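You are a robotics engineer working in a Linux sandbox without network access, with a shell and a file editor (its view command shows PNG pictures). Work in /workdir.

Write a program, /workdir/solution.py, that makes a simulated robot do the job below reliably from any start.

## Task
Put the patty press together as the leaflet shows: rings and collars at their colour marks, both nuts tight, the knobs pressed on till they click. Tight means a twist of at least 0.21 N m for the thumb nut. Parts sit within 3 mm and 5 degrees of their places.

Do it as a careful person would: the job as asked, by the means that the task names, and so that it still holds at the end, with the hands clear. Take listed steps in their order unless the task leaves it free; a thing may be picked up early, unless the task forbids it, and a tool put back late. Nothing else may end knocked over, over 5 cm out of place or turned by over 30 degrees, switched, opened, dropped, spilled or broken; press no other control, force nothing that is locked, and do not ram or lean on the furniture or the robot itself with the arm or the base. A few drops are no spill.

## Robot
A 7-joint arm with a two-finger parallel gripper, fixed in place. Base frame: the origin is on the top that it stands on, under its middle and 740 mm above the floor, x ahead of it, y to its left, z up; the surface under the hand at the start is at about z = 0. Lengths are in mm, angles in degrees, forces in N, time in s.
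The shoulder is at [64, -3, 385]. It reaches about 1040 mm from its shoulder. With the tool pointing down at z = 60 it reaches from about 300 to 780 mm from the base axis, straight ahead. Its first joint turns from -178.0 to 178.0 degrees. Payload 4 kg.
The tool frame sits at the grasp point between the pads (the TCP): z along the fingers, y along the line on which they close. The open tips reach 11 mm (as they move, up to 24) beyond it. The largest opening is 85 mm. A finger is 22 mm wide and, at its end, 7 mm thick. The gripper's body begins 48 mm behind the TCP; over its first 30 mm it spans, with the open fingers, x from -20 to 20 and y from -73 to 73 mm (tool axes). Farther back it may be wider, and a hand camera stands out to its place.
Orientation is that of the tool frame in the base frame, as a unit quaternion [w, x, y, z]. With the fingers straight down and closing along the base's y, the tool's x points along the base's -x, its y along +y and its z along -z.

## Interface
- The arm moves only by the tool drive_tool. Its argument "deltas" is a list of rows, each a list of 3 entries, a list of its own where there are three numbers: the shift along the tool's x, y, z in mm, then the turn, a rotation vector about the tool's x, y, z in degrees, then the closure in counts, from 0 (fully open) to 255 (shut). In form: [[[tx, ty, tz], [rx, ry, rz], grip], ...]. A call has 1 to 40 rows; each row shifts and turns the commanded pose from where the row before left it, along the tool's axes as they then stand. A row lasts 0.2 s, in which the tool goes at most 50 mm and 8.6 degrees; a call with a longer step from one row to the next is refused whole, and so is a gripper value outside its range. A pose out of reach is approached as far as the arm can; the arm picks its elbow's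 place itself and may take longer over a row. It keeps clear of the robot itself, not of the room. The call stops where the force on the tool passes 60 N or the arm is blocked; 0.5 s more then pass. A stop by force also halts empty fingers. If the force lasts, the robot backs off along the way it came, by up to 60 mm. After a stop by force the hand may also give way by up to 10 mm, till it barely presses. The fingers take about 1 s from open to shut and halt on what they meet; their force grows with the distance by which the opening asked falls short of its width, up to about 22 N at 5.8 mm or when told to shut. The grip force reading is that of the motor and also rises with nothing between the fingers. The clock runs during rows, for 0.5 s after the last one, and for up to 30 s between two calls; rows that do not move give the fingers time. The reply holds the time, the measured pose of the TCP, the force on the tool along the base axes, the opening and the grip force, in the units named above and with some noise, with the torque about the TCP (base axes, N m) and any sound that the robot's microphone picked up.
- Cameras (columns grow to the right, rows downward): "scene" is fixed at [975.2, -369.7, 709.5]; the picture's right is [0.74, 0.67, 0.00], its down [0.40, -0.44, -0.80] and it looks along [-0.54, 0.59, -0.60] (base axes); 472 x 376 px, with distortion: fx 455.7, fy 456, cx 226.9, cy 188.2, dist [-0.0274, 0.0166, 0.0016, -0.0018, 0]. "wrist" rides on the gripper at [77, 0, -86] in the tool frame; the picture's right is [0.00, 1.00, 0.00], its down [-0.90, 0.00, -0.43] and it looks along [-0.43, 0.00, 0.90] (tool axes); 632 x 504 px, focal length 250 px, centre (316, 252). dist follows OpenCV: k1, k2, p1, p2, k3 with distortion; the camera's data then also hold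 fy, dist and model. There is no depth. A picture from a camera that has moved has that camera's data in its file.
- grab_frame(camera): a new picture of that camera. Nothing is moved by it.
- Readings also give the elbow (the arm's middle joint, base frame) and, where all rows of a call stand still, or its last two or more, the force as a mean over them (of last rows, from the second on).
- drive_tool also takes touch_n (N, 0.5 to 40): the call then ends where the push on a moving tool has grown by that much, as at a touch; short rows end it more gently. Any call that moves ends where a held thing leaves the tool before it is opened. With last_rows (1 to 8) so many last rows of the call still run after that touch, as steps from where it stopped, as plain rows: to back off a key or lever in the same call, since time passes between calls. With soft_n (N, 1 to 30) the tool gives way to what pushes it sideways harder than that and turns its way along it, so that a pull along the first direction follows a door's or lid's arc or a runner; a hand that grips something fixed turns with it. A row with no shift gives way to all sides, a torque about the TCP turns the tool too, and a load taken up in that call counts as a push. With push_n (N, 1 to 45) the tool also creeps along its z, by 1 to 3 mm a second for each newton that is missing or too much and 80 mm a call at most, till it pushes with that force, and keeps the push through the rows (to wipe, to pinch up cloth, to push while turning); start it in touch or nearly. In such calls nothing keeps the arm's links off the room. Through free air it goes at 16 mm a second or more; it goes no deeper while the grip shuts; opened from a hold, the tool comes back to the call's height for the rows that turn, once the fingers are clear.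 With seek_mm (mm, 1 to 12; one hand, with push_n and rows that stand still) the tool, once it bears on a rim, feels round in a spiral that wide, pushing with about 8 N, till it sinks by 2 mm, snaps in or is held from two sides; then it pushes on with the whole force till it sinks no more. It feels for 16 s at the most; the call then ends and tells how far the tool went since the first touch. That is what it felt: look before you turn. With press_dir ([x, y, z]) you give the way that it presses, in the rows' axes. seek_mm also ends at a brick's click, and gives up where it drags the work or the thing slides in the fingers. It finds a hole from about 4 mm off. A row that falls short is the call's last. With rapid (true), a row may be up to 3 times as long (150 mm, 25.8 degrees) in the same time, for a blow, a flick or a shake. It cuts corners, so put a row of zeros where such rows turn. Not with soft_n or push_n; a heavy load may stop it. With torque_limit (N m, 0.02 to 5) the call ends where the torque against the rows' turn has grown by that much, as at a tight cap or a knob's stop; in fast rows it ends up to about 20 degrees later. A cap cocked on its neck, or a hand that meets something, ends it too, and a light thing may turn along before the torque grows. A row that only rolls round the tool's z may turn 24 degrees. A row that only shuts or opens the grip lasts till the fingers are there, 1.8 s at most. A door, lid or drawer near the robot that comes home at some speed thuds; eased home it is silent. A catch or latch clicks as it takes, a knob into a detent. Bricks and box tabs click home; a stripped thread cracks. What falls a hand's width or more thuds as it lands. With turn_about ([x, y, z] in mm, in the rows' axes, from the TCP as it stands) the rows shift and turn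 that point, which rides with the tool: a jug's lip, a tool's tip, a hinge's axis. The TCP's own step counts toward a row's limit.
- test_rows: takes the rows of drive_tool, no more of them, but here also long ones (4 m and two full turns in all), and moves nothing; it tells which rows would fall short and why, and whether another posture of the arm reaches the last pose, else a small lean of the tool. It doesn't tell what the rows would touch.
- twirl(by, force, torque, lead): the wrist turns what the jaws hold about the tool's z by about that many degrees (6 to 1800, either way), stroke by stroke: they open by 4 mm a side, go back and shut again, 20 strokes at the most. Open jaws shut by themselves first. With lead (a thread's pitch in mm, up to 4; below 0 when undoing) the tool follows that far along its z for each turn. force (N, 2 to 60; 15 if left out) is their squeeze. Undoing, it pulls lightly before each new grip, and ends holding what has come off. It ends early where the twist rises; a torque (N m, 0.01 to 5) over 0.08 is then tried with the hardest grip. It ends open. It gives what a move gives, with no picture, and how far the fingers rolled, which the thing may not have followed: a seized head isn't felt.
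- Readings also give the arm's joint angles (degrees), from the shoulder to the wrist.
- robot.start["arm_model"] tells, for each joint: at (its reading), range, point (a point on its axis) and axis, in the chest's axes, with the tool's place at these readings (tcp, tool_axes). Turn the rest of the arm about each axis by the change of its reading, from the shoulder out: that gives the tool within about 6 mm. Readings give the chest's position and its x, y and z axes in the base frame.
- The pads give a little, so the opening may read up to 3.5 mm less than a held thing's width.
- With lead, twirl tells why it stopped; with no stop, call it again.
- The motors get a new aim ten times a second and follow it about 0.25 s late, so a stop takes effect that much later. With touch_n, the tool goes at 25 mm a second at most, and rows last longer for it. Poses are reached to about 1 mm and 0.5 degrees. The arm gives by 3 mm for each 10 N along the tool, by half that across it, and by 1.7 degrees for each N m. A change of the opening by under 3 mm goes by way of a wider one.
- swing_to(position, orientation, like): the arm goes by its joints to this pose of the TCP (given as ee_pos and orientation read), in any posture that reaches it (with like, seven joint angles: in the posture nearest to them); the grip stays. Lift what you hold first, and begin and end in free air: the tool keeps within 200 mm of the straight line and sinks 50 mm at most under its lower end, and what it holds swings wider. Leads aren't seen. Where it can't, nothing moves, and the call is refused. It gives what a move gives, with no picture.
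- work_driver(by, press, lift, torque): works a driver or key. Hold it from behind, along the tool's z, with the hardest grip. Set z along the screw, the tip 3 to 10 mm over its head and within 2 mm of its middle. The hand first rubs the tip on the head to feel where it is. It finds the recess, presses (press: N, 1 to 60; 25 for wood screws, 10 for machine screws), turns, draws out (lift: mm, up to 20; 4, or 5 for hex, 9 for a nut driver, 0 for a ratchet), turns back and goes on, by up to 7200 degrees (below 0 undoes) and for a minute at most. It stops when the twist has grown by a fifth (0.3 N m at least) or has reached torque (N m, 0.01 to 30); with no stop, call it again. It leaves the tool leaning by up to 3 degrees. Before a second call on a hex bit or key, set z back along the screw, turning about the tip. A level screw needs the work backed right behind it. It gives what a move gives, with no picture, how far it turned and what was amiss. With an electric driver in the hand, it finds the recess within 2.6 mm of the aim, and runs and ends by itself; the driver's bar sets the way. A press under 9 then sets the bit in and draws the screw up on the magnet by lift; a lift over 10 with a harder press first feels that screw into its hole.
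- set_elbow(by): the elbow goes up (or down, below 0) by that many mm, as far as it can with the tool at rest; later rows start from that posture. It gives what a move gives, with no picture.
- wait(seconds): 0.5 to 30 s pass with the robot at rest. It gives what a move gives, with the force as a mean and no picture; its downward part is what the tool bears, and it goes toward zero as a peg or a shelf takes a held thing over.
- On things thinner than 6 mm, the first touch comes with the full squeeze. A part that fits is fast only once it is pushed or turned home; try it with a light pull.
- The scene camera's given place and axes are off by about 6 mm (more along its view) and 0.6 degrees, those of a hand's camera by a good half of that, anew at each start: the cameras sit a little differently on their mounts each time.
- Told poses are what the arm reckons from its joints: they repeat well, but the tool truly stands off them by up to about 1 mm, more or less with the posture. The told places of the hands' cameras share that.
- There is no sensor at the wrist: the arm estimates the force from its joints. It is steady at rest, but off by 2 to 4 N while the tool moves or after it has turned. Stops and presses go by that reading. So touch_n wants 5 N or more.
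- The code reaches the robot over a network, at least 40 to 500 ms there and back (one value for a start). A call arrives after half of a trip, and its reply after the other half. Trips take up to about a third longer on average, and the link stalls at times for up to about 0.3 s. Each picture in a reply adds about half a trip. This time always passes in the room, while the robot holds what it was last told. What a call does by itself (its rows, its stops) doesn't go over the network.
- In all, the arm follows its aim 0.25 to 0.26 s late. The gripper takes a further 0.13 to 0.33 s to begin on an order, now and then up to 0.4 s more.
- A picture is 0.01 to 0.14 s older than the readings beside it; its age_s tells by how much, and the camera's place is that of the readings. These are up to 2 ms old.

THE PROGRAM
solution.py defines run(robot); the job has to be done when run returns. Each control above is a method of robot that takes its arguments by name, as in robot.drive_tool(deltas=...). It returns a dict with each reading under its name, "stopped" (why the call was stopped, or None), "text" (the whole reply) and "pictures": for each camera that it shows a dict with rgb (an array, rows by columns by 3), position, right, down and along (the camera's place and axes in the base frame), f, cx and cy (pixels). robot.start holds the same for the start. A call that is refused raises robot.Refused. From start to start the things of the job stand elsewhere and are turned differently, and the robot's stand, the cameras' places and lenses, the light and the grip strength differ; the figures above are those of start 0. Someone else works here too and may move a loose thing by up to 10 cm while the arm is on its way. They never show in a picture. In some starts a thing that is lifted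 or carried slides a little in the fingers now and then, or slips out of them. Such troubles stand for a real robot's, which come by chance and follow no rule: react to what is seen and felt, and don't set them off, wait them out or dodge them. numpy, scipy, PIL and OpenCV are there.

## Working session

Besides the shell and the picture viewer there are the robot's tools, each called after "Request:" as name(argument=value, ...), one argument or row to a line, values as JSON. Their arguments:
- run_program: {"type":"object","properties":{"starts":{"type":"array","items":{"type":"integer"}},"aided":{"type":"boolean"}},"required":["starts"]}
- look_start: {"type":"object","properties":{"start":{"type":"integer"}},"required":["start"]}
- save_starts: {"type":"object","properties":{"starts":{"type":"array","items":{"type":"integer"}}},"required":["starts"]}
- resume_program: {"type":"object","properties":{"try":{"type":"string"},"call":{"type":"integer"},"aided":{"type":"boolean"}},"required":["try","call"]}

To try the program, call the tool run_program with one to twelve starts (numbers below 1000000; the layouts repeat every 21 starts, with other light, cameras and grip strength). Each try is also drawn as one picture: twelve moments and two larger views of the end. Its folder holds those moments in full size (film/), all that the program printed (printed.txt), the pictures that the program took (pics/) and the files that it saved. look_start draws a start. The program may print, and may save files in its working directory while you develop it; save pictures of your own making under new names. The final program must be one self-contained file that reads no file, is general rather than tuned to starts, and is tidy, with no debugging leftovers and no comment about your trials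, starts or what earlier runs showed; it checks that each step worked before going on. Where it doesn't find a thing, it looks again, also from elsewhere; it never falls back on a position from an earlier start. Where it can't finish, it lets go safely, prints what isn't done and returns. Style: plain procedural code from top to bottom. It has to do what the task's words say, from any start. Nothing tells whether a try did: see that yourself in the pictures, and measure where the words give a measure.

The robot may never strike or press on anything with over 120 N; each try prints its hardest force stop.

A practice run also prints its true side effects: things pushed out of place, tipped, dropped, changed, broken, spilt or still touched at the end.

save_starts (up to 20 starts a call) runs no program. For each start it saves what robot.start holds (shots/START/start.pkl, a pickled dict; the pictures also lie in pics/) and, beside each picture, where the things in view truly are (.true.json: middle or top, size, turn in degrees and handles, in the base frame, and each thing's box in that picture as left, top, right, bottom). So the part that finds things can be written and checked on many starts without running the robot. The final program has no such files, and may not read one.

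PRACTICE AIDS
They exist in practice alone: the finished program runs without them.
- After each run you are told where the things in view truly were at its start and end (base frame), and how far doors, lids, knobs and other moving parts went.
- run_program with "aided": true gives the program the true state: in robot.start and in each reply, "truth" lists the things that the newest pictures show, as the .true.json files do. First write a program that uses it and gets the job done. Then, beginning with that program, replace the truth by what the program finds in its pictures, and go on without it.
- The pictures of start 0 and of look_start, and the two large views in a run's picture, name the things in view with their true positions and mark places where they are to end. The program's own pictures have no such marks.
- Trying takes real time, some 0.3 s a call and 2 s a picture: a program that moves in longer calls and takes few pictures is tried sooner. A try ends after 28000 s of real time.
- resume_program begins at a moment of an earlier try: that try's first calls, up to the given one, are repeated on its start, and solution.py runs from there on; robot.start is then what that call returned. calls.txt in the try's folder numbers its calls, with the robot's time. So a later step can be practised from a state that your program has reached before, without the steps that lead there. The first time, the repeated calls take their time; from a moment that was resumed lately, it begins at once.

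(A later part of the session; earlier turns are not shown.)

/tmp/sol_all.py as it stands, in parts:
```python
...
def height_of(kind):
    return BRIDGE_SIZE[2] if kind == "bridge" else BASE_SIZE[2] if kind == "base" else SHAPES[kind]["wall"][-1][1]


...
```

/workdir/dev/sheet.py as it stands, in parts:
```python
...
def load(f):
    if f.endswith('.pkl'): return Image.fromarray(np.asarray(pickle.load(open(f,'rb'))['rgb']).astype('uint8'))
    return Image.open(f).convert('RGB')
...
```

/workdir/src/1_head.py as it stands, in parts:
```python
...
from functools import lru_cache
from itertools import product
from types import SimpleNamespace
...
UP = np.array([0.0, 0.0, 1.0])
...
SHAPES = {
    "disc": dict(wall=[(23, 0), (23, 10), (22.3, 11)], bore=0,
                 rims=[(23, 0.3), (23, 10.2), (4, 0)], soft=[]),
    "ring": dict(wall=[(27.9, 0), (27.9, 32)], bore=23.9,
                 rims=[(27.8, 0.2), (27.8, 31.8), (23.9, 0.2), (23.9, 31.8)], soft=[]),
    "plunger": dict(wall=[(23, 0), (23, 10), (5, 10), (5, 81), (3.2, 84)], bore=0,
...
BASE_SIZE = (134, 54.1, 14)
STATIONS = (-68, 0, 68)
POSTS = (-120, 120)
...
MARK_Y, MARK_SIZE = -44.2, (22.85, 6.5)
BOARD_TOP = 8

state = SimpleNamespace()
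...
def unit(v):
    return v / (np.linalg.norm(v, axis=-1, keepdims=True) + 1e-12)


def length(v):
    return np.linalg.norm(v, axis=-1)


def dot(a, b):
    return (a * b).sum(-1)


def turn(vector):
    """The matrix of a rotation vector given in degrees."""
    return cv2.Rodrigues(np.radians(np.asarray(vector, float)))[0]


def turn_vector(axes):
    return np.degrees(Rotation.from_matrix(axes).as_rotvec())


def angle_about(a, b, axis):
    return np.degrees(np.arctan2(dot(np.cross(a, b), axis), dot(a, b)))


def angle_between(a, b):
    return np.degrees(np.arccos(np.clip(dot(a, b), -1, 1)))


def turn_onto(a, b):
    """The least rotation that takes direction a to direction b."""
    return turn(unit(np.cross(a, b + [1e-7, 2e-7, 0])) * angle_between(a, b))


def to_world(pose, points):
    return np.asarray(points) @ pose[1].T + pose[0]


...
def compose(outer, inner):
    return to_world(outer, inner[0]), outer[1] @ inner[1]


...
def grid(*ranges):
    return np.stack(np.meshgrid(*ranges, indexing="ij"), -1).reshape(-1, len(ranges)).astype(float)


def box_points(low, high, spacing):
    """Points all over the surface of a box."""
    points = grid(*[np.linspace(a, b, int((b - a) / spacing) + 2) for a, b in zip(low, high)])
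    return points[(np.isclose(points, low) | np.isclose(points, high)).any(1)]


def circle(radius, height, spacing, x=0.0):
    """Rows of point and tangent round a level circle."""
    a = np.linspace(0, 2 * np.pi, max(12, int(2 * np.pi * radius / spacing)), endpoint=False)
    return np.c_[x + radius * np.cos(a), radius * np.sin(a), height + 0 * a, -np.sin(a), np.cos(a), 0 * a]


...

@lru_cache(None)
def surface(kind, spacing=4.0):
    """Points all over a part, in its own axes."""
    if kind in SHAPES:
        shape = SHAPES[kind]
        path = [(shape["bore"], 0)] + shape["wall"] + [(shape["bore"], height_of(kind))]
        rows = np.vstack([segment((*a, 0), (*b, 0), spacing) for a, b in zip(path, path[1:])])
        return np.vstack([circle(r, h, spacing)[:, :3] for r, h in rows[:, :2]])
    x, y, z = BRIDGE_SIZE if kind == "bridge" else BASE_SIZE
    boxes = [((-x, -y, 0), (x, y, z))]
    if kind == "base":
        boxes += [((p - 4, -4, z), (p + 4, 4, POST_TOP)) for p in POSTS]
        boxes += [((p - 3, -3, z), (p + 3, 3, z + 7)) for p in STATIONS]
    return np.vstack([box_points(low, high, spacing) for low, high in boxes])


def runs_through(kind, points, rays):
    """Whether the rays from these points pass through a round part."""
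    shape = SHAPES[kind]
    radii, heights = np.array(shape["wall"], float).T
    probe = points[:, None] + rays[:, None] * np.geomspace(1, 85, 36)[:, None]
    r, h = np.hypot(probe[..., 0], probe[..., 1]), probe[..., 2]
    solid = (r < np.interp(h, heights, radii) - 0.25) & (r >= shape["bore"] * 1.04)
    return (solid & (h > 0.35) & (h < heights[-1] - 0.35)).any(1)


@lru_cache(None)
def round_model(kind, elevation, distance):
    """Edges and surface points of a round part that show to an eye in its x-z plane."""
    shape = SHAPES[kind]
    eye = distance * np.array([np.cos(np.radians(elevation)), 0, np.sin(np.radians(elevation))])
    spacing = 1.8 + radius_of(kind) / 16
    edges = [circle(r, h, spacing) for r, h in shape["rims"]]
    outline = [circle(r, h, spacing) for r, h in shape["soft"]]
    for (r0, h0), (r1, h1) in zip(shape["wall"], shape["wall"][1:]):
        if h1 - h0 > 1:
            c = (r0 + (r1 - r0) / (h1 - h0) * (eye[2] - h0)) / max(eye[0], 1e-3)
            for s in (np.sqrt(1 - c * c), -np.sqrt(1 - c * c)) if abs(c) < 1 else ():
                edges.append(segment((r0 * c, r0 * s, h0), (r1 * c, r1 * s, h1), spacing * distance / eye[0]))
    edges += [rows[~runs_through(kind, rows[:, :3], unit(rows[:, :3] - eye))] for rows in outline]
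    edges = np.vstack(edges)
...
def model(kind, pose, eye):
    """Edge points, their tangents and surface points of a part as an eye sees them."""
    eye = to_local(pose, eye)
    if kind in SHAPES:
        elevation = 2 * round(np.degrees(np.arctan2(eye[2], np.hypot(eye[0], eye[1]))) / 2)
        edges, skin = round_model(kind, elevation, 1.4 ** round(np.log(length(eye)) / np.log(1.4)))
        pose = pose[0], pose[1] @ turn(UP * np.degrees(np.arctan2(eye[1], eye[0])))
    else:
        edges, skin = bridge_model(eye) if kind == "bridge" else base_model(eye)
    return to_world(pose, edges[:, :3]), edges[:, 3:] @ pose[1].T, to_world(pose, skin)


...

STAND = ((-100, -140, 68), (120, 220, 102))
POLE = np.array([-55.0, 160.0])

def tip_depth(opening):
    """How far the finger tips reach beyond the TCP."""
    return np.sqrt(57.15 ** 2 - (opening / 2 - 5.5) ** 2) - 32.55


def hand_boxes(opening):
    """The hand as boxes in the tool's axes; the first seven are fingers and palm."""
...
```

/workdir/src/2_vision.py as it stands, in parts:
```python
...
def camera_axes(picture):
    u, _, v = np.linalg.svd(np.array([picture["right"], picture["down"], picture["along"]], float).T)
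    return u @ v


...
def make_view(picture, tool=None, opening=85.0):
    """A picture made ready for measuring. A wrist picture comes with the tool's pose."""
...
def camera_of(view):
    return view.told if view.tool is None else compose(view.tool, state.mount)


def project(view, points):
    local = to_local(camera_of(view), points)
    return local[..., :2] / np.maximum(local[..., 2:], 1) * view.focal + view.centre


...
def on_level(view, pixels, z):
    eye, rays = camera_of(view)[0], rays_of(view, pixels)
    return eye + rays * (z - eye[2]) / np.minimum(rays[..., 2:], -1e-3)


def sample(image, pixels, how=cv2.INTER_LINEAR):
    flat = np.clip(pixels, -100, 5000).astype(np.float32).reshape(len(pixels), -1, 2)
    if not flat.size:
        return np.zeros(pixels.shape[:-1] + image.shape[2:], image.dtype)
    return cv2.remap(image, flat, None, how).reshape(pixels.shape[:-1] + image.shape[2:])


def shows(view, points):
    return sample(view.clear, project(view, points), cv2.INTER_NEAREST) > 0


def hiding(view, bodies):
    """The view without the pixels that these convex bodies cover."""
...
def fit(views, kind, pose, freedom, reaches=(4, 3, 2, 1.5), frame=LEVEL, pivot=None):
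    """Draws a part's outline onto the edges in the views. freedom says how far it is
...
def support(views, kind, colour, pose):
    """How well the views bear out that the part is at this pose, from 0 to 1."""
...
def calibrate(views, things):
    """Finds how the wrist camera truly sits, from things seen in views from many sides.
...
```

View /workdir/pics/a.png

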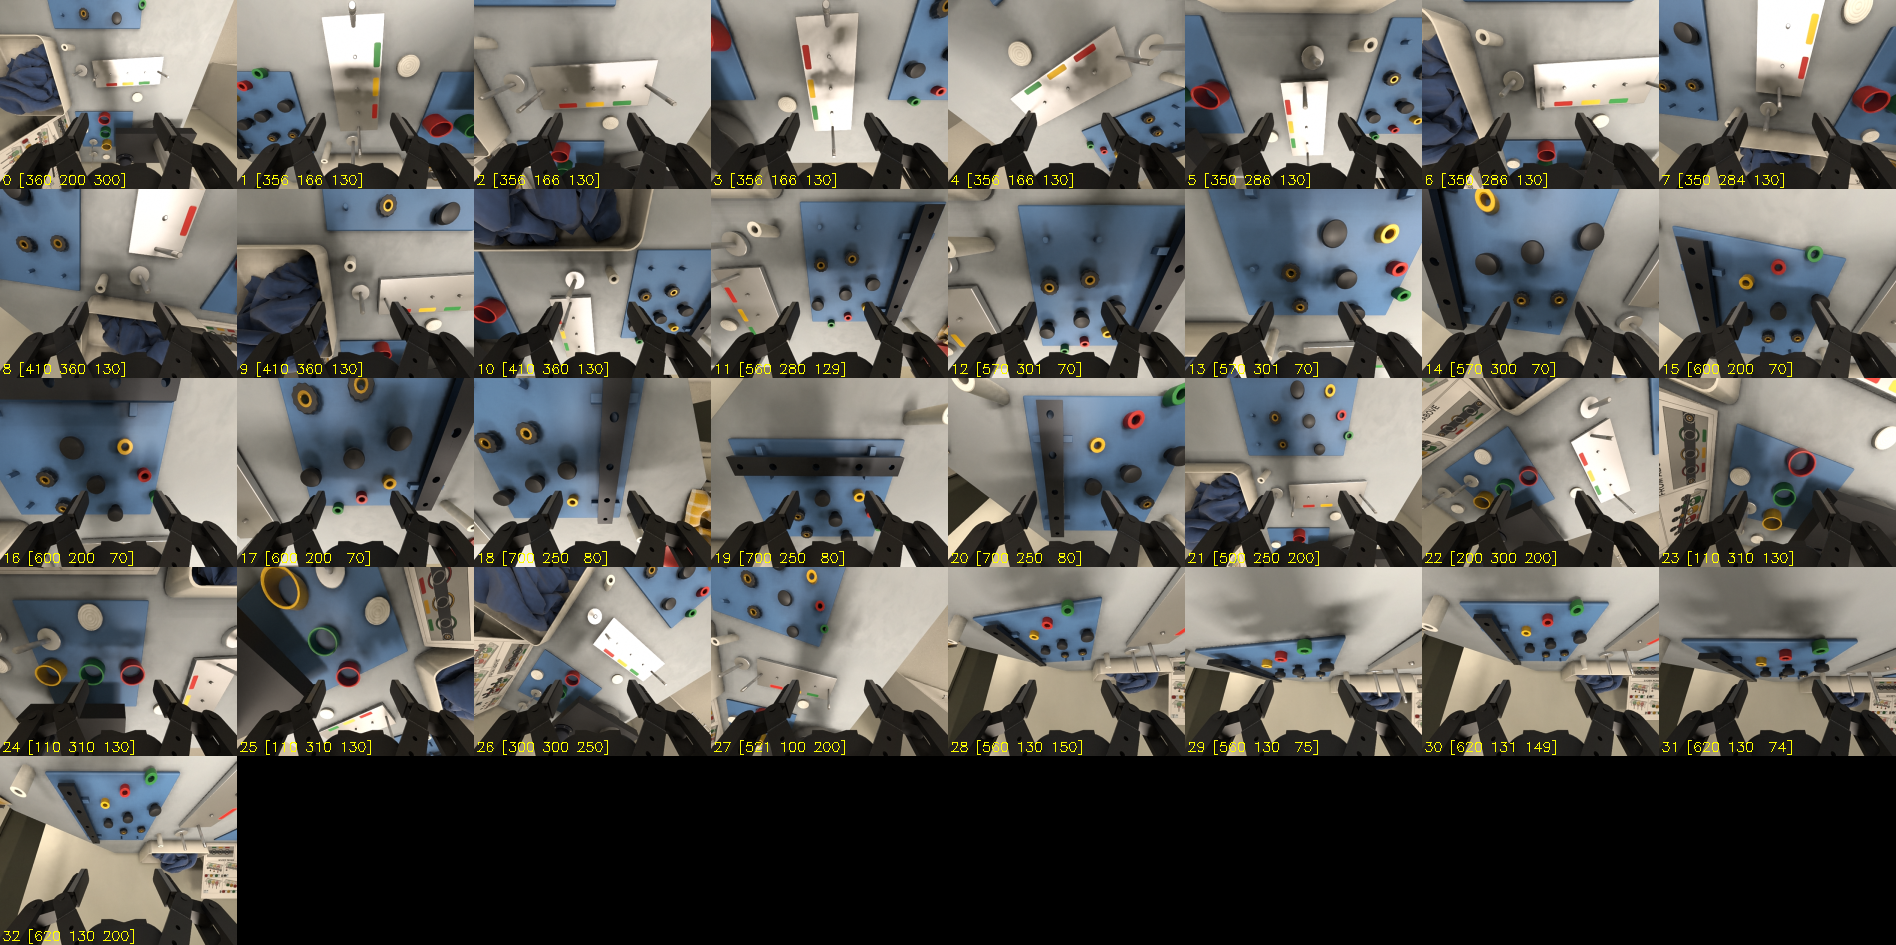

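```bash
cd /workdir && python3 - <<'EOF'
s=open('src/1_head.py').read()
s=s.replace("from itertools import product","from itertools import permutations, product")
a=s.index("STAND = (");b=s.index("def tip_depth")
s=s[:a]+'''STAND = np.array([[-100.0, -140.0, 68.0], [120.0, 220.0, 102.0]])
POLE, POLE_RADIUS = np.array([-55.0, 160.0]), 28
SHOULDER = np.array([60.0, 0.0, 384.8])
UPPER_ARM, FOREARM, HAND = 420.8, 314.4, 309.5

# The first joint ends short of the pole, so that the arm never has to pass it.
JOINT_RANGE = np.array([[-150, 0, -175, 8, -175, -117, -175], [112, 126, 175, 149, 175, 117, 175]])
SWIVELS, WRIST_SIDES = grid(np.arange(-100, 101, 10), (1, -1)).T


'''+s[b:]
s=s.rstrip('\n')+'''


@lru_cache(None)
def hand_points(opening, spacing):
    """Points all over the hand, closest together at the finger tips."""
    return np.vstack([box_points(low, high, spacing * (1 + max(0, -high[2]) / 20)) for low, high in hand_boxes(opening)])


def carried(poses, points):
    """Where points that ride with the tool are at each of many poses."""
    return points @ np.swapaxes(poses[1], -1, -2) + poses[0][..., None, :]


def pointing_down(heading):
    """The axes of a tool that points down, with its camera looking along the heading."""
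    return turn(UP * heading) * [-1, 1, -1]


def pole_gap(elbow, wrist):
    along = np.linspace(0, 1, 10)[:, None]
    elbow, wrist = elbow[..., None, :2], wrist[..., None, :2]
    links = np.concatenate([elbow + (SHOULDER[:2] - elbow) * along, elbow + (wrist - elbow) * along], -2)
    return length(links - POLE).min(-1)


def arm_at(joints):
    """The elbow, the wrist and the tool's pose for rows of joint angles."""
    upper = Rotation.from_euler("ZY", joints[:, :2], degrees=True)
    fore = upper * Rotation.from_euler("ZY", joints[:, 2:4] * [-1, 1], degrees=True)
    hand = fore * Rotation.from_euler("ZYZ", joints[:, 4:] * [-1, 1, -1], degrees=True)
    elbow = SHOULDER + upper.apply(UP * UPPER_ARM)
    wrist = elbow + fore.apply(UP * FOREARM)
    return elbow, wrist, (wrist + hand.apply(UP * HAND), hand.as_matrix() * [-1, -1, 1])


def postures(poses):
    """The joint angles of every posture that reaches each pose, and how strained it is."""
    z, y = poses[1][..., None, :, 2], poses[1][..., None, :, 1]
    wrist = poses[0][..., None, :] - HAND * z - SHOULDER
    reach, out = length(wrist)[..., None], unit(wrist)
    along = (reach ** 2 + UPPER_ARM ** 2 - FOREARM ** 2) / (2 * reach)
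    above, swivel = unit(UP - out * out[..., 2:]), np.radians(SWIVELS)[:, None]
    aside = np.cos(swivel) * above + np.sin(swivel) * np.cross(out, above)
    elbow = along * out + np.sqrt(np.maximum(UPPER_ARM ** 2 - along ** 2, 1)) * aside
    upper, fore = unit(elbow), unit(wrist - elbow)
    lift, bend = unit(np.cross(UP, upper)), np.cross(aside, out)
    nod = unit(np.cross(fore, z) + 1e-6 * bend) * WRIST_SIDES[:, None]
    joints = np.stack([heading_of(upper), angle_between(UP, upper), -angle_about(lift, bend, upper),
                       angle_about(upper, fore, bend), -angle_about(bend, nod, fore),
                       angle_about(fore, z, nod), -angle_about(nod, -y, z)], -1)
    room = np.minimum(joints - JOINT_RANGE[0], JOINT_RANGE[1] - joints)
    gap = pole_gap(elbow + SHOULDER, wrist + SHOULDER)
    strain = ((SWIVELS / 45) ** 2 + (joints[..., 4] / 110) ** 2 + np.maximum(125 - gap, 0) ** 2 / 200
              + (np.maximum([25, 12, 25, 25, 25, 25, 25] - room, 0) ** 2).sum(-1) / 200)
    return joints, np.where((room.min(-1) > 5) & (gap > 96), strain, np.inf)


'''
s=s.replace('''def turn_onto(a, b):''','''def heading_of(v):
    return np.degrees(np.arctan2(v[..., 1], v[..., 0]))


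def turn_onto(a, b):''').replace("turn(UP * np.degrees(np.arctan2(eye[1], eye[0])))","turn(UP * heading_of(eye))")
s=s.replace('BOARD_TOP = 8\n','MARK_COLOURS = ("red", "yellow", "green")\nBOARD_TOP = 8\n')
open('src/1_head.py','w').write(s)
EOF
cat > src/3_room.py <<'EOF'
# ---------------------------------------------------------------- what is known of the room

CELL, MAP_CELLS, MAP_CORNER = 2.0, 850, np.array([-650.0, -850.0])
MARGINS = {2: 200.0, 4: 8.0, 8: 2.0, 16: 0.6}
TRAVEL_HEIGHT = 145


def cells_of(points):
    index = np.clip((points[..., :2] - MAP_CORNER) / CELL, 0, MAP_CELLS - 1).astype(int)
    return index[..., 0], index[..., 1]


def bodies(without=None):
    """Kind and pose of the base, of the parts on it and of the loose parts."""
    if state.base is None:
        return []
    return ([("base", state.base)]
            + [(part.kind, compose(state.base, part.pose)) for part in state.fitted if part is not without]
            + [(part.kind, part.pose) for part in state.loose if part is not without])


def body_points(without=None, spacing=CELL):
    return np.vstack([to_world(pose, surface(kind, spacing)) for kind, pose in bodies(without)] + [STAND])


def height_maps(without=None):
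    """For each margin, the height below which something is within that margin."""
    heights = (state.board_votes > 0).astype(np.float32) * BOARD_TOP
    points = np.vstack([body_points(without), state.clutter])
    np.maximum.at(heights, cells_of(points), points[:, 2])
    (x0, x1), (y0, y1) = cells_of(STAND)
    heights[x0:x1, y0:y1] = STAND[1, 2]
    cv2.circle(heights, [int(i) for i in cells_of(POLE)[::-1]], int((POLE_RADIUS + 10) / CELL), 3000, -1)
    return {margin: cv2.dilate(heights + (heights > BOARD_TOP) * np.float32(margin * 0.7),
                               cv2.getStructuringElement(cv2.MORPH_ELLIPSE, (margin + 1, margin + 1)))
            for margin in MARGINS}


def crowding(maps, points):
    """A cost for bringing each set of points straight down to where they are."""
    cells = cells_of(points)
    depths = {margin: (maps[margin][cells] - points[..., 2]).max(-1) for margin in MARGINS}
    return sum(cost * (depths[margin] > 0) * (1 + depths[margin] / 50) for margin, cost in MARGINS.items())


def overreach(points):
    """How far points are outside the area that the robot and the parts take up. A wall may be there."""
    known = [state.start, SHOULDER + [0, -80, 0], np.r_[POLE, 0]]
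    for kind, pose in bodies():
        known += [pose[0]] if kind in SHAPES else list(to_world(pose, grid(POSTS, [0], [0])))
    sides = ConvexHull(np.array(known + state.visited)[:, :2], qhull_options="QJ").equations
    return np.maximum((points[..., :2] @ sides[:, :2].T + sides[:, 2]).max(-1) - 45, 0)


def hand_overreach(poses):
    corners = np.vstack([grid(*box.T) for box in hand_boxes(60)[6:]] + [circle(62, -HAND, 50)[:, :3]])
    return overreach(carried(poses, corners * [0.92, 0.92, 1])).max(-1)


def in_sight(maps, eyes, points):
    """Whether nothing tall stands between each eye and each point."""
    probes = points[:, None] + (eyes[..., None, None, :] - points[:, None]) * np.geomspace(0.07, 0.9, 14)[:, None]
    return (maps[8][cells_of(probes)] < np.maximum(probes[..., 2], 60)).all(-1)


def without_robot(view):
    """The view without the stand and its pole."""
    eye, axes = camera_of(view)
    pole = np.vstack([circle(POLE_RADIUS + 3, z, 20)[:, :3] for z in range(100, 700, 20)]) + np.r_[POLE, 0]
    ahead = [points[(points - eye) @ axes[:, 2] > 25] for points in (box_points(*STAND, 25), pole)]
    return hiding(view, [points for points in ahead if len(points)])


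def stereo_points(left, right):
    """Points on whatever has texture, from two views side by side."""
    (eye, axes), other = camera_of(left), camera_of(right)[0]
    if dot(other - eye, axes[:, 0]) < 0:
        return stereo_points(right, left)
    common = turn_onto(axes[:, 0], unit(other - eye)) @ axes
    rows, columns = left.clear.shape
    flat = (np.dstack(np.meshgrid(np.arange(columns), np.arange(rows))) - left.centre) / left.focal
    rays = np.dstack([flat, np.ones((rows, columns))]) @ common.T
    pixels = [project(view, camera_of(view)[0] + 100 * rays) for view in (left, right)]
    greys = [np.pad(sample(view.smooth.mean(2), p).astype(np.uint8), ((0, 0), (96, 0)))
             for view, p in zip((left, right), pixels)]
    matcher = cv2.StereoSGBM_create(0, 96, 5, 200, 1200, 1, 31, 15, 150, 1)
    shift = matcher.compute(*greys)[:, 96:] / 16
    texture = np.abs(cv2.Sobel(greys[0], cv2.CV_32F, 1, 0))[:, 96:] > 28
    good = texture & (shift > 14)
    points = eye + rays[good] * (left.focal * length(other - eye) / shift[good])[:, None]
    for view in (left, right):
        clear = cv2.erode(without_robot(view).clear, np.ones((13, 21)))
        points = points[sample(clear, project(view, points[None].reshape(-1, 1, 3)[:32000]), cv2.INTER_NEAREST)[:, 0].nonzero()[0]]
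    return points


def note_room(left, right):
    """Adds the boards and the clutter that two views show to what is known."""
    points = stereo_points(left, right)
    points = points[(points[:, 2] > 28) & (points[:, 2] < 300) & (length(points[:, :2] - SHOULDER[:2]) > 200)]
    if len(points) > 12:
        points = points[cKDTree(points).query(points, [12])[0][:, 0] < 8]
        state.clutter = np.vstack([state.clutter, points])
    drop_parts_from_clutter()
    index = grid(*[np.arange(max(i - 170, 0), min(i + 170, MAP_CELLS)) for i in cells_of(left.tool[0])]).astype(int)
    spots = np.c_[MAP_CORNER + (index + 0.5) * CELL, np.full(len(index), BOARD_TOP)]
    blue = sample(left.colours["blue"], project(left, spots), cv2.INTER_NEAREST)
    weight = shows(without_robot(left), spots) * (300 / length(spots - camera_of(left)[0])) ** 3
    state.board_votes[index[:, 0], index[:, 1]] += weight * (blue - 0.3)


def drop_parts_from_clutter():
    if len(state.clutter):
        squash = [1, 1, 0.6]
        gaps = cKDTree(body_points(spacing=4.0) * squash).query(state.clutter * squash, distance_upper_bound=20)[0]
        state.clutter = state.clutter[gaps > 13]


EOF
python3 - <<'EOF'
s=open('/workdir/src/3_room.py').read()
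s=s.replace("points = points[sample(clear, project(view, points[None].reshape(-1, 1, 3)[:32000]), cv2.INTER_NEAREST)[:, 0].nonzero()[0]]","points = points[sample(clear, project(view, points), cv2.INTER_NEAREST) > 0]")
open('/workdir/src/3_room.py','w').write(s)
s=open('/workdir/src/2_vision.py').read()
a=s.index("def sample(");b=s.index("def shows(")
s=s[:a]+'''def sample(image, pixels, how=cv2.INTER_LINEAR):
    """The image's values at any array of pixels; zero outside it."""
    count = pixels.size // 2
    padded = np.zeros((count // 256 + 1, 256, 2), np.float32)
    padded.reshape(-1, 2)[:count] = pixels.reshape(-1, 2)
    values = cv2.remap(image, padded, None, how).reshape((-1,) + image.shape[2:])
    return values[:count].reshape(pixels.shape[:-1] + image.shape[2:])


'''+s[b:]
open('/workdir/src/2_vision.py','w').write(s)
EOF
cat > src/4_moving.py <<'EOF'
# ---------------------------------------------------------------- moving

def note(reply):
    """Keeps the readings of a reply."""
    w, x, y, z = reply["orientation"]
    state.tool = np.array(reply["ee_pos"], float), Rotation.from_quat([x, y, z, w]).as_matrix()
    state.joints, state.opening = np.array(reply["joint angles"], float), reply["gripper_width"]
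    state.heard += " " + str(reply.get("heard") or "")
    return reply


def counts_for(opening):
    return int(np.clip(round((85.5 - opening) / 0.336), 0, 255))


def raised(pose, by):
    return pose[0] + UP * np.asarray(by)[..., None], pose[1]


def drive(goal, step=30.0, **options):
    """Takes the tool straight to a pose. Returns whether it got there without a stop."""
    start = state.aim
    shift, rotation = goal[0] - start[0], turn_vector(start[1].T @ goal[1])
    count = int(max(length(shift) / step, length(rotation) / 6)) + 1
    rows = [[(shift / count @ start[1] @ turn(rotation * k / count)).tolist(), (rotation / count).tolist(), state.grip]
            for k in range(count)]
    for first in range(0, count, 40):
        stopped = note(state.robot.drive_tool(deltas=rows[first:first + 40], **options))["stopped"]
        if stopped:
            break
    arrived = not stopped and length(state.tool[0] - goal[0]) < 4
    on_line = start[0] + unit(shift) * dot(state.tool[0] - start[0], unit(shift))
    if arrived:
        state.aim = goal
    elif length(rotation) < 1 and length(on_line - state.tool[0]) < 2:
        state.aim = on_line, goal[1]
    else:
        state.aim = state.tool
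    return arrived


def set_opening(opening):
    """Opens or closes the fingers; 0 shuts them with their whole force."""
    state.grip = counts_for(opening) if opening else 255
    note(state.robot.drive_tool(deltas=[[[0, 0, 0], [0, 0, 0], state.grip]]))


def swing(joints):
    """Takes the arm by its joints to a posture. Returns whether it got there."""
    place, axes = (a[0] for a in arm_at(joints[None])[2])
    x, y, z, w = Rotation.from_matrix(axes).as_quat().tolist()
    try:
        note(state.robot.swing_to(position=place.tolist(), orientation=[w, x, y, z], like=joints.tolist()))
    except state.robot.Refused:
        return False
    arrived = length(state.tool[0] - place) < 4 and length(turn_vector(state.tool[1].T @ axes)) < 2
    state.aim = (place, axes) if arrived else state.tool
    return arrived


def present_posture():
    joints = postures(state.aim)[0]
    return joints[length(joints - state.joints).argmin()]


def load_points(spacing):
    """Points on the hand and on what it holds, in the tool's axes."""
    points = hand_points(round(min(state.opening, 85)), spacing)
    return np.vstack([points, to_world(state.held.pose, surface(state.held.kind, 8.0))]) if state.held else points


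def swing_risk(maps, starts, ends):
    """A cost for what each swing between two postures comes near on its way."""
    along = np.linspace(0, 1, 16)[:, None]
    elbow, wrist, poses = arm_at((starts[:, None] + (ends - starts)[:, None] * along).reshape(-1, 7))
    points, places = carried(poses, load_points(12.0)), poses[0].reshape(-1, len(along), 3)
    straight = places[:, :1] + (places[:, -1:] - places[:, :1]) * along
    dangers = np.stack([(maps[16][cells_of(points)] + 10 - points[..., 2]).max(-1), 120 - points[..., 2].min(-1),
                        2 * (120 - pole_gap(elbow, wrist)), hand_overreach(poses) / 2 - 8, overreach(elbow) / 8,
                        length(places - straight).ravel() - 170,
                        (straight[..., 2].min(1, keepdims=True) - places[..., 2]).ravel() - 35])
    dangers = np.clip(dangers, 0, 200).reshape(len(dangers), -1, len(along))
    return (dangers.max(2) - dangers[..., [0, -1]].max(2)).sum(0)


def rise():
    """Lifts the hand and its load straight up to where it can travel."""
    lack = TRAVEL_HEIGHT - to_world(state.aim, load_points(12.0))[:, 2].min()
    return lack < 4 or drive(raised(state.aim, lack), 25)


def travel(goal):
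    """Swings to a posture, by way of another one where that is safer. Returns whether it got there."""
    maps = height_maps()
    for attempt in range(4):
        start = present_posture()
        legs = [goal]
        direct = swing_risk(maps, start[None], goal[None])[0]
        if attempt or direct > 3:
            ways = start + (goal - start) * state.random.uniform(0.25, 0.75, (150, 1))
            ways += state.random.normal(0, [9, 9, 12, 14, 12, 16, 35], (150, 7)) * state.random.uniform(0, 1.4, (150, 1))
            ways = np.clip(ways, JOINT_RANGE[0] + 8, JOINT_RANGE[1] - 8)
            detour = np.abs(ways - start).max(1) + np.abs(goal - ways).max(1) - np.abs(goal - start).max()
            costs = swing_risk(maps, start + 0 * ways, ways) + swing_risk(maps, ways, goal + 0 * ways) + detour / 15
            costs += swing_risk(maps, start + 0 * ways, ways) * 0
            if attempt or costs.min() < direct - 1:
                legs.insert(0, ways[costs.argmin()])
        if all(swing(leg) for leg in legs):
            return True
    return False


def look():
    """A new view from the wrist camera."""
    picture = state.robot.grab_frame(camera="wrist")["pictures"]["wrist"]
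    return make_view(picture, (state.tool[0], camera_axes(picture) @ CAMERA_MOUNT[1].T), state.opening)


EOF
python3 - <<'EOF'
s=open('/workdir/src/4_moving.py').read()
a=s.index("def swing_risk");b=s.index("def rise")
s=s[:a]+'''def route_risk(maps, start, ways, goal):
    """A cost for what the arm comes near when it swings to a goal by way of each posture."""
    along = np.linspace(0, 1, 10)[:, None]
    corners = np.stack(np.broadcast_arrays(start, ways, goal), 1)[:, :, None]
    elbow, wrist, poses = arm_at((corners[:, :2] + np.diff(corners, axis=1) * along).reshape(-1, 7))
    points, places = carried(poses, load_points(12.0)), poses[0].reshape(-1, len(along), 3)
    straight = places[:, :1] + (places[:, -1:] - places[:, :1]) * along
    dangers = np.stack([(maps[16][cells_of(points)] + 10 - points[..., 2]).max(-1), 120 - points[..., 2].min(-1),
                        2 * (120 - pole_gap(elbow, wrist)), hand_overreach(poses) / 2 - 8, overreach(elbow) / 8,
                        length(places - straight).ravel() - 170,
                        (straight[..., 2].min(1, keepdims=True) - places[..., 2]).ravel() - 35])
    dangers = np.clip(dangers, 0, 200).reshape(len(dangers), len(ways), -1)
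    return (dangers.max(2) - dangers[..., [0, -1]].max(2)).sum(0)


'''+s[b:]
s=s.replace("direct = swing_risk(maps, start[None], goal[None])[0]","direct = route_risk(maps, start, (start + goal)[None] / 2, goal)[0]")
s=s.replace("""            costs = swing_risk(maps, start + 0 * ways, ways) + swing_risk(maps, ways, goal + 0 * ways) + detour / 15
            costs += swing_risk(maps, start + 0 * ways, ways) * 0
""","""            costs = route_risk(maps, start, ways, goal) + detour / 15
""")
open('/workdir/src/4_moving.py','w').write(s)
s=open('/workdir/src/1_head.py').read()
s=s.replace("\n# The first joint ends",'CAMERA_MOUNT = np.array([76.6, 0.0, -86.6]), Rotation.from_euler("xz", [-25.47, 90], degrees=True).as_matrix()\n\n# The first joint ends')
open('/workdir/src/1_head.py','w').write(s)
EOF
cat > src/5_finding.py <<'EOF'
# ---------------------------------------------------------------- finding the base

def base_in(view):
    """The likeliest base in a view, from its row of marks: support, pose and the marks' colours."""
    spots = {}
    for colour in MARK_COLOURS:
        _, _, stats, centres = cv2.connectedComponentsWithStats(view.colours[colour] & view.clear)
        largest = [k for k in np.argsort(-stats[:, 4])[:25] if k and stats[k, 4] >= 10]
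        spots[colour] = on_level(view, centres[largest], BASE_SIZE[2])
    found = [(0.0, None, None)]
    for order in permutations(MARK_COLOURS):
        for first, last in product(spots[order[0]], spots[order[2]]):
            middle = (first + last) / 2
            if abs(length(last - first) - 2 * STATIONS[2]) < 18 and (length(spots[order[1]] - middle) < 9).any():
                axes = turn(UP * heading_of(last - first))
                pose = middle - axes @ [0, MARK_Y, BASE_SIZE[2]], axes
                pose = fit([view], "base", pose, [6, 6, 0, 0, 0, 3], (6, 4, 3, 2))
                found.append((support([view], "base", None, pose), pose, order))
    return max(found, key=lambda entry: entry[0])


def look_twice():
    """Two views side by side, which also tell what stands in the room."""
    first = look()
    sides = state.aim[0] + np.outer([-40, 40], state.aim[1][:, 1]), np.stack([state.aim[1]] * 2)
    joints, strain = postures(sides)
    cost = ((strain + length(joints - state.joints) / 2).min(1) + (hand_overreach(sides) / 15) ** 2
            + crowding(height_maps(), carried(sides, load_points(12.0))))
    drive((sides[0][cost.argmin()], state.aim[1]), 21)
    views = [first, look()]
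    if length(views[1].tool[0] - first.tool[0]) > 25:
        note_room(*views)
    return views


def table_spots():
    spots = grid(np.arange(-600, 1000, 35), np.arange(-800, 800, 35), [BOARD_TOP])
    under_stand = ((spots > STAND[0]) & (spots < STAND[1]))[:, :2].all(1)
    return spots[(length(spots[:, :2] - SHOULDER[:2]) < 900) & ~under_stand]


def coverage(maps, tools, spots):
    """How well the wrist camera sees each spot from each pose of the tool, from 0 to 1."""
    eyes = carried(tools, state.mount[0][None])
    x, y, z = np.moveaxis((spots - eyes) @ tools[1] @ state.mount[1], -1, 0)
    framed = (np.abs(x) < 1.1 * z) & (y > -0.85 * z) & (y < np.where(np.abs(x) < 0.25 * z, 0.55, 0.12) * z)
    return framed * in_sight(maps, eyes[:, 0], spots) * np.clip((560 - length(spots - eyes)) / 200, 0, 1)


def best_lookout(centres, spread, looked_from):
    """The posture from which most shows of what is near these centres and has not been seen yet."""
    maps, spots = height_maps(), table_spots()
    need = np.exp(-cKDTree(np.array(centres)[:, :2]).query(spots[:, :2])[0] / spread) * (maps[16][cells_of(spots)] < 125)
    if looked_from:
        need *= np.exp(-2 * coverage(maps, tuple(map(np.stack, zip(*looked_from))), spots).sum(0))
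    spots = spots[state.random.choice(len(spots), 160, p=need / need.sum())]
    places = spots[state.random.integers(len(spots), size=4000)] + state.random.normal(0, 140, (4000, 3))
    places = places[np.argsort(overreach(places), kind="stable")[:500]]
    places[:, 2] = state.random.uniform(190, 290, len(places))
    leans = state.random.normal(0, 16, (len(places), 3)) * [1, 1, 0]
    tools = places, np.stack([turn(lean) @ pointing_down(state.random.uniform(0, 360)) for lean in leans])
    joints, strain = postures(tools)
    effort = strain + np.abs(joints - state.joints).max(-1) / 20
    risk = (hand_overreach(tools) / 8) ** 2 + 20 * crowding(maps, carried(raised(tools, -25), load_points(12.0)))
    best = ((coverage(maps, tools, spots).sum(1) + 0.01) / (14 + effort.min(1) + risk)).argmax()
    return joints[best, effort[best].argmin()]


def posture_for(pose):
    joints, strain = postures(pose)
    effort = strain + np.abs(joints - state.joints).max(-1) / 100
    return joints[effort.argmin()] if np.isfinite(effort.min()) else None


def sight_base():
    """Looks for the base with both cameras, from one place after another."""
    looked_from = []
    for _ in range(10):
        for view in (look(), make_view(state.robot.grab_frame(camera="scene")["pictures"]["scene"])):
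            score, pose, order = base_in(view)
            if score > 0.3:
                state.base, state.marks = pose, order
                return
        looked_from.append(state.tool)
        travel(best_lookout([state.start], 400, looked_from))
        state.visited.append(state.tool[0])
    raise RuntimeError("the base was not found")


def measure_base():
    """Looks at the base from all sides, which gives its pose and how the camera truly sits."""
    for _ in range(3):
        sight_base()
        inward = heading_of(SHOULDER - state.base[0])
        views = []
        for roll in np.array([135, 45, -45, -135]) * (1 if state.joints[6] > 0 else -1):
            posture = posture_for((state.base[0] + UP * (TRAVEL_HEIGHT + 15), pointing_down(inward + roll)))
            if posture is not None and travel(posture):
                views += look_twice()
        score, pose, order = max([base_in(view) for view in views[::2]], key=lambda entry: entry[0], default=(0, 0, 0))
        if score > 0.25 and len(views) > 4:
            state.mount = CAMERA_MOUNT
            pose = fit(views, "base", pose, [9, 9, 0, 0, 0, 3], (12, 9, 7))
            state.base, state.marks = calibrate(views, [("base", pose, [9, 9, 0, 0, 0, 9])])[0], order
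            if support(views, "base", None, state.base) > 0.5:
                return views
    raise RuntimeError("the base could not be measured")


EOF
cat > src/9_run.py <<'EOF'
def begin(robot):
    vars(state).clear()
    vars(state).update(robot=robot, random=np.random.default_rng(0), mount=CAMERA_MOUNT, heard="", grip=0,
                       base=None, marks=None, loose=[], fitted=[], held=None, visited=[],
                       clutter=np.zeros((0, 3)), board_votes=np.zeros((MAP_CELLS, MAP_CELLS), np.float32))
    note(robot.start)
    state.aim, state.start = state.tool, state.tool[0]


EOF
cd dev && cat > t4.py <<'EOF'
from lib import *
TR={}
for s in list(range(23))+[42]:
    d=pickle.load(open(f'/workdir/shots/{s}/start.pkl','rb'))
    begin(SimpleNamespace(start=d))
    T={}
    for f in glob.glob(f'/workdir/shots/{s}/pics/*.true.json'):
        for t in json.load(open(f))['things']: T[(t['name'],tuple(t['centre']))]=t
    if s<21: TR[s]=[(t['name'],t['centre'],t['yaw'],t['tilt']) for t in T.values()]
    b=[t for t in T.values() if t['name']=='press base'][0]
    out=[];t=time.time()
    for v in (make_view(d['pictures']['wrist'],state.tool),make_view(d['pictures']['scene'])):
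        sc,p,o=base_in(v); out.append('-' if p is None else f"{sc:.2f} {(p[0]-b['centre'])[:2].round()} {heading_of(p[1][:,0])-b['yaw']:.0f} {''.join(c[0] for c in o)}")
    q=present_posture()
    print(s,len(T),out,round(time.time()-t,2),np.abs(arm_at(q[None])[2][1][0]-state.tool[1]).max().round(3),np.abs(q-state.joints).max().round())
json.dump(TR,open('/workdir/dev/truth.json','w'))
EOF
python3 t4.py
```

```text
0 16 ['0.76 [2. 1.] 0 ryg', '0.69 [ 6. -8.] 0 ryg'] 0.15 0.0 5.0
1 16 ['-', '0.61 [-8. 16.] -0 ryg'] 0.11 0.0 5.0
2 16 ['0.69 [ 4. -4.] 0 ryg', '0.72 [-2. -2.] 0 ryg'] 0.14 0.0 5.0
3 16 ['-', '0.80 [ 2. 10.] -0 ryg'] 0.15 0.0 5.0
4 16 ['0.83 [3. 1.] 0 ryg', '0.63 [ 19. -10.] 0 ryg'] 0.18 0.0 9.0
5 16 ['-', '0.69 [-10.   0.] -0 ryg'] 0.14 0.0 5.0
6 16 ['0.60 [ 4. -0.] 1 ryg', '0.70 [ 3. -2.] -0 ryg'] 0.17 0.0 6.0
7 16 ['0.69 [-9.  2.] 1 ryg', '0.65 [ 13. -13.] -0 ryg'] 0.16 0.0 2.0
8 16 ['0.81 [-1. -2.] 0 ryg', '0.71 [-11.   4.] -0 ryg'] 0.21 0.0 2.0
9 16 ['0.53 [ 3. -2.] 0 ryg', '-'] 0.13 0.0 5.0
10 16 ['0.65 [ 2. -1.] -0 ryg', '0.66 [  9. -11.] -1 ryg'] 0.18 0.0 9.0
11 16 ['-', '0.70 [ 4. -6.] 0 ryg'] 0.14 0.0 2.0
12 16 ['0.78 [-3. -0.] -0 ryg', '0.64 [-5.  7.] -0 ryg'] 0.18 0.0 9.0
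13 16 ['0.61 [-2.  5.] -0 ryg', '0.72 [-4.  1.] -0 ryg'] 0.29 0.0 8.0
14 16 ['0.66 [-4.  4.] 0 ryg', '0.64 [4. 1.] -1 ryg'] 0.18 0.0 10.0
15 16 ['-', '0.61 [-8.  5.] -0 ryg'] 0.14 0.0 3.0
16 16 ['0.82 [-5.  4.] -0 ryg', '0.65 [ 8. -5.] -1 ryg'] 0.17 0.0 5.0
17 16 ['-', '0.67 [11. 11.] -0 ryg'] 0.14 0.0 1.0
18 16 ['-', '0.67 [-5. -4.] -0 ryg'] 0.14 0.0 6.0
19 16 ['0.62 [-1.  7.] 0 ryg', '0.67 [-12.   3.] -0 ryg'] 0.17 0.0 5.0
20 16 ['-', '0.66 [-9.  6.] -0 ryg'] 0.14 0.0 6.0
21 16 ['0.62 [ 1. -2.] -0 ryg', '0.75 [-3. 12.] -0 ryg'] 0.17 0.0 8.0
22 16 ['-', '-'] 0.1 0.0 3.0
42 16 ['-', '0.63 [ 17. -13.] -1 ryg'] 0.17 0.0 2.0
```

```bash
cd /workdir && cat > dev/debug.py <<'EOF'

# ======== DEV ONLY ========
import pickle as _pk, time as _time
np.set_printoptions(precision=1, suppress=True, linewidth=200)
cv2.setNumThreads(1)
_D = dict(n=0, t=0, calls=0, truth={})
_log = open('log.txt', 'w', buffering=1)
def _L(*a): print(f"{_D['t']:.0f}/{_D['calls']}", *a, file=_log)
class _Robot:
    def __init__(s, r): s.r = r; s.start = r.start; s.Refused = r.Refused
    def __getattr__(s, name):
        def call(**kw):
            try: r = getattr(s.r, name)(**kw)
            except s.Refused as e: _L('  REFUSED', name, e, kw if name != 'drive_tool' else ''); raise
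            _D['calls'] += 1; _D['last'] = r; _D['t'] = r.get('time_s', _D['t'])
            for t in r.get('truth') or []: _D['truth'][(t['name'], tuple(t['centre']))] = t
            if name == 'swing_to':
                _L('  swing', np.array(r['ee_pos']).round(), np.round(r['joint angles']).astype(int), 'dq', int(np.abs(np.array(kw['like']) - r['joint angles']).max()), r['stopped'] or '', r.get('heard') or '', 'w', r['gripper_width'])
            elif name != 'grab_frame':
                _L('  ' + name[:5], np.array(r['ee_pos']), 'F', np.array(r['force']), 'w', r['gripper_width'], 'j', np.round(r['joint angles'])[[0, 6]], (r['stopped'] or '')[:70], r.get('heard') or '', r.get('fingers rolled') or '')
            return r
        return call
_look = look
def look():
    v = _look(); p = dict(_D['last']['pictures']['wrist']); p['rgb'] = cv2.imencode('.png', p['rgb'])[1]
    v.n = _D['n']; _D['n'] += 1
    _pk.dump(dict(picture=p, tool=v.tool, opening=state.opening, truth=_D['last'].get('truth'), mount=state.mount), open(f'v{v.n:03d}.pkl', 'wb'))
    _L('  look', v.n)
    return v
_begin = begin
def begin(robot): _begin(_Robot(robot))
def _dump(name):
    strip = lambda p: p and SimpleNamespace(**{k: ([v.n for v in x] if k == 'views' else x) for k, x in vars(p).items()})
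    d = {k: x for k, x in vars(state).items() if k not in ('robot',)}
    d['loose'] = [strip(p) for p in state.loose]; d['fitted'] = [strip(p) for p in state.fitted]; d['held'] = strip(state.held)
    d['board_votes'] = np.packbits(state.board_votes > 0); d['truth'] = _D['truth']; d['calls'] = _D['calls']
    _pk.dump(d, open(name + '.st', 'wb'))
EOF
cat > dev/collect.py <<'EOF'
def run(robot):
    begin(robot)
    views = measure_base()
    print('base', state.base[0], heading_of(state.base[1][:,0]).round(2), 'mount', state.mount[0], turn_vector(state.mount[1]@CAMERA_MOUNT[1].T), _D['t'], round(_time.process_time()))
    looked=[v.tool for v in views[::2]]; seen=set()
    for k in range(7):
        maps=height_maps()
        for key,t in _D['truth'].items():
            kind=t['name'].split()[-1]
            if key in seen or kind=='base' or kind not in list(SHAPES)+['bridge']: continue
            c=np.array(t['centre'])
            if coverage(maps,tuple(map(np.stack, zip(*looked))),c[None]).sum()>0.4:
                seen.add(key); state.loose.append(SimpleNamespace(kind=kind,pose=(c-UP*height_of(kind)/2,turn(UP*t['yaw'])),views=[]))
        drop_parts_from_clutter()
        travel(best_lookout([p[0] for _,p in bodies()],110,looked))
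        looked.append(look_twice()[0].tool); print(len(seen),end=' ')
    _dump('end'); print(_D['t'], round(_time.process_time()))
EOF
cat src/[0-9]*.py dev/debug.py dev/collect.py > solution.py
```

```text
(no output)
```

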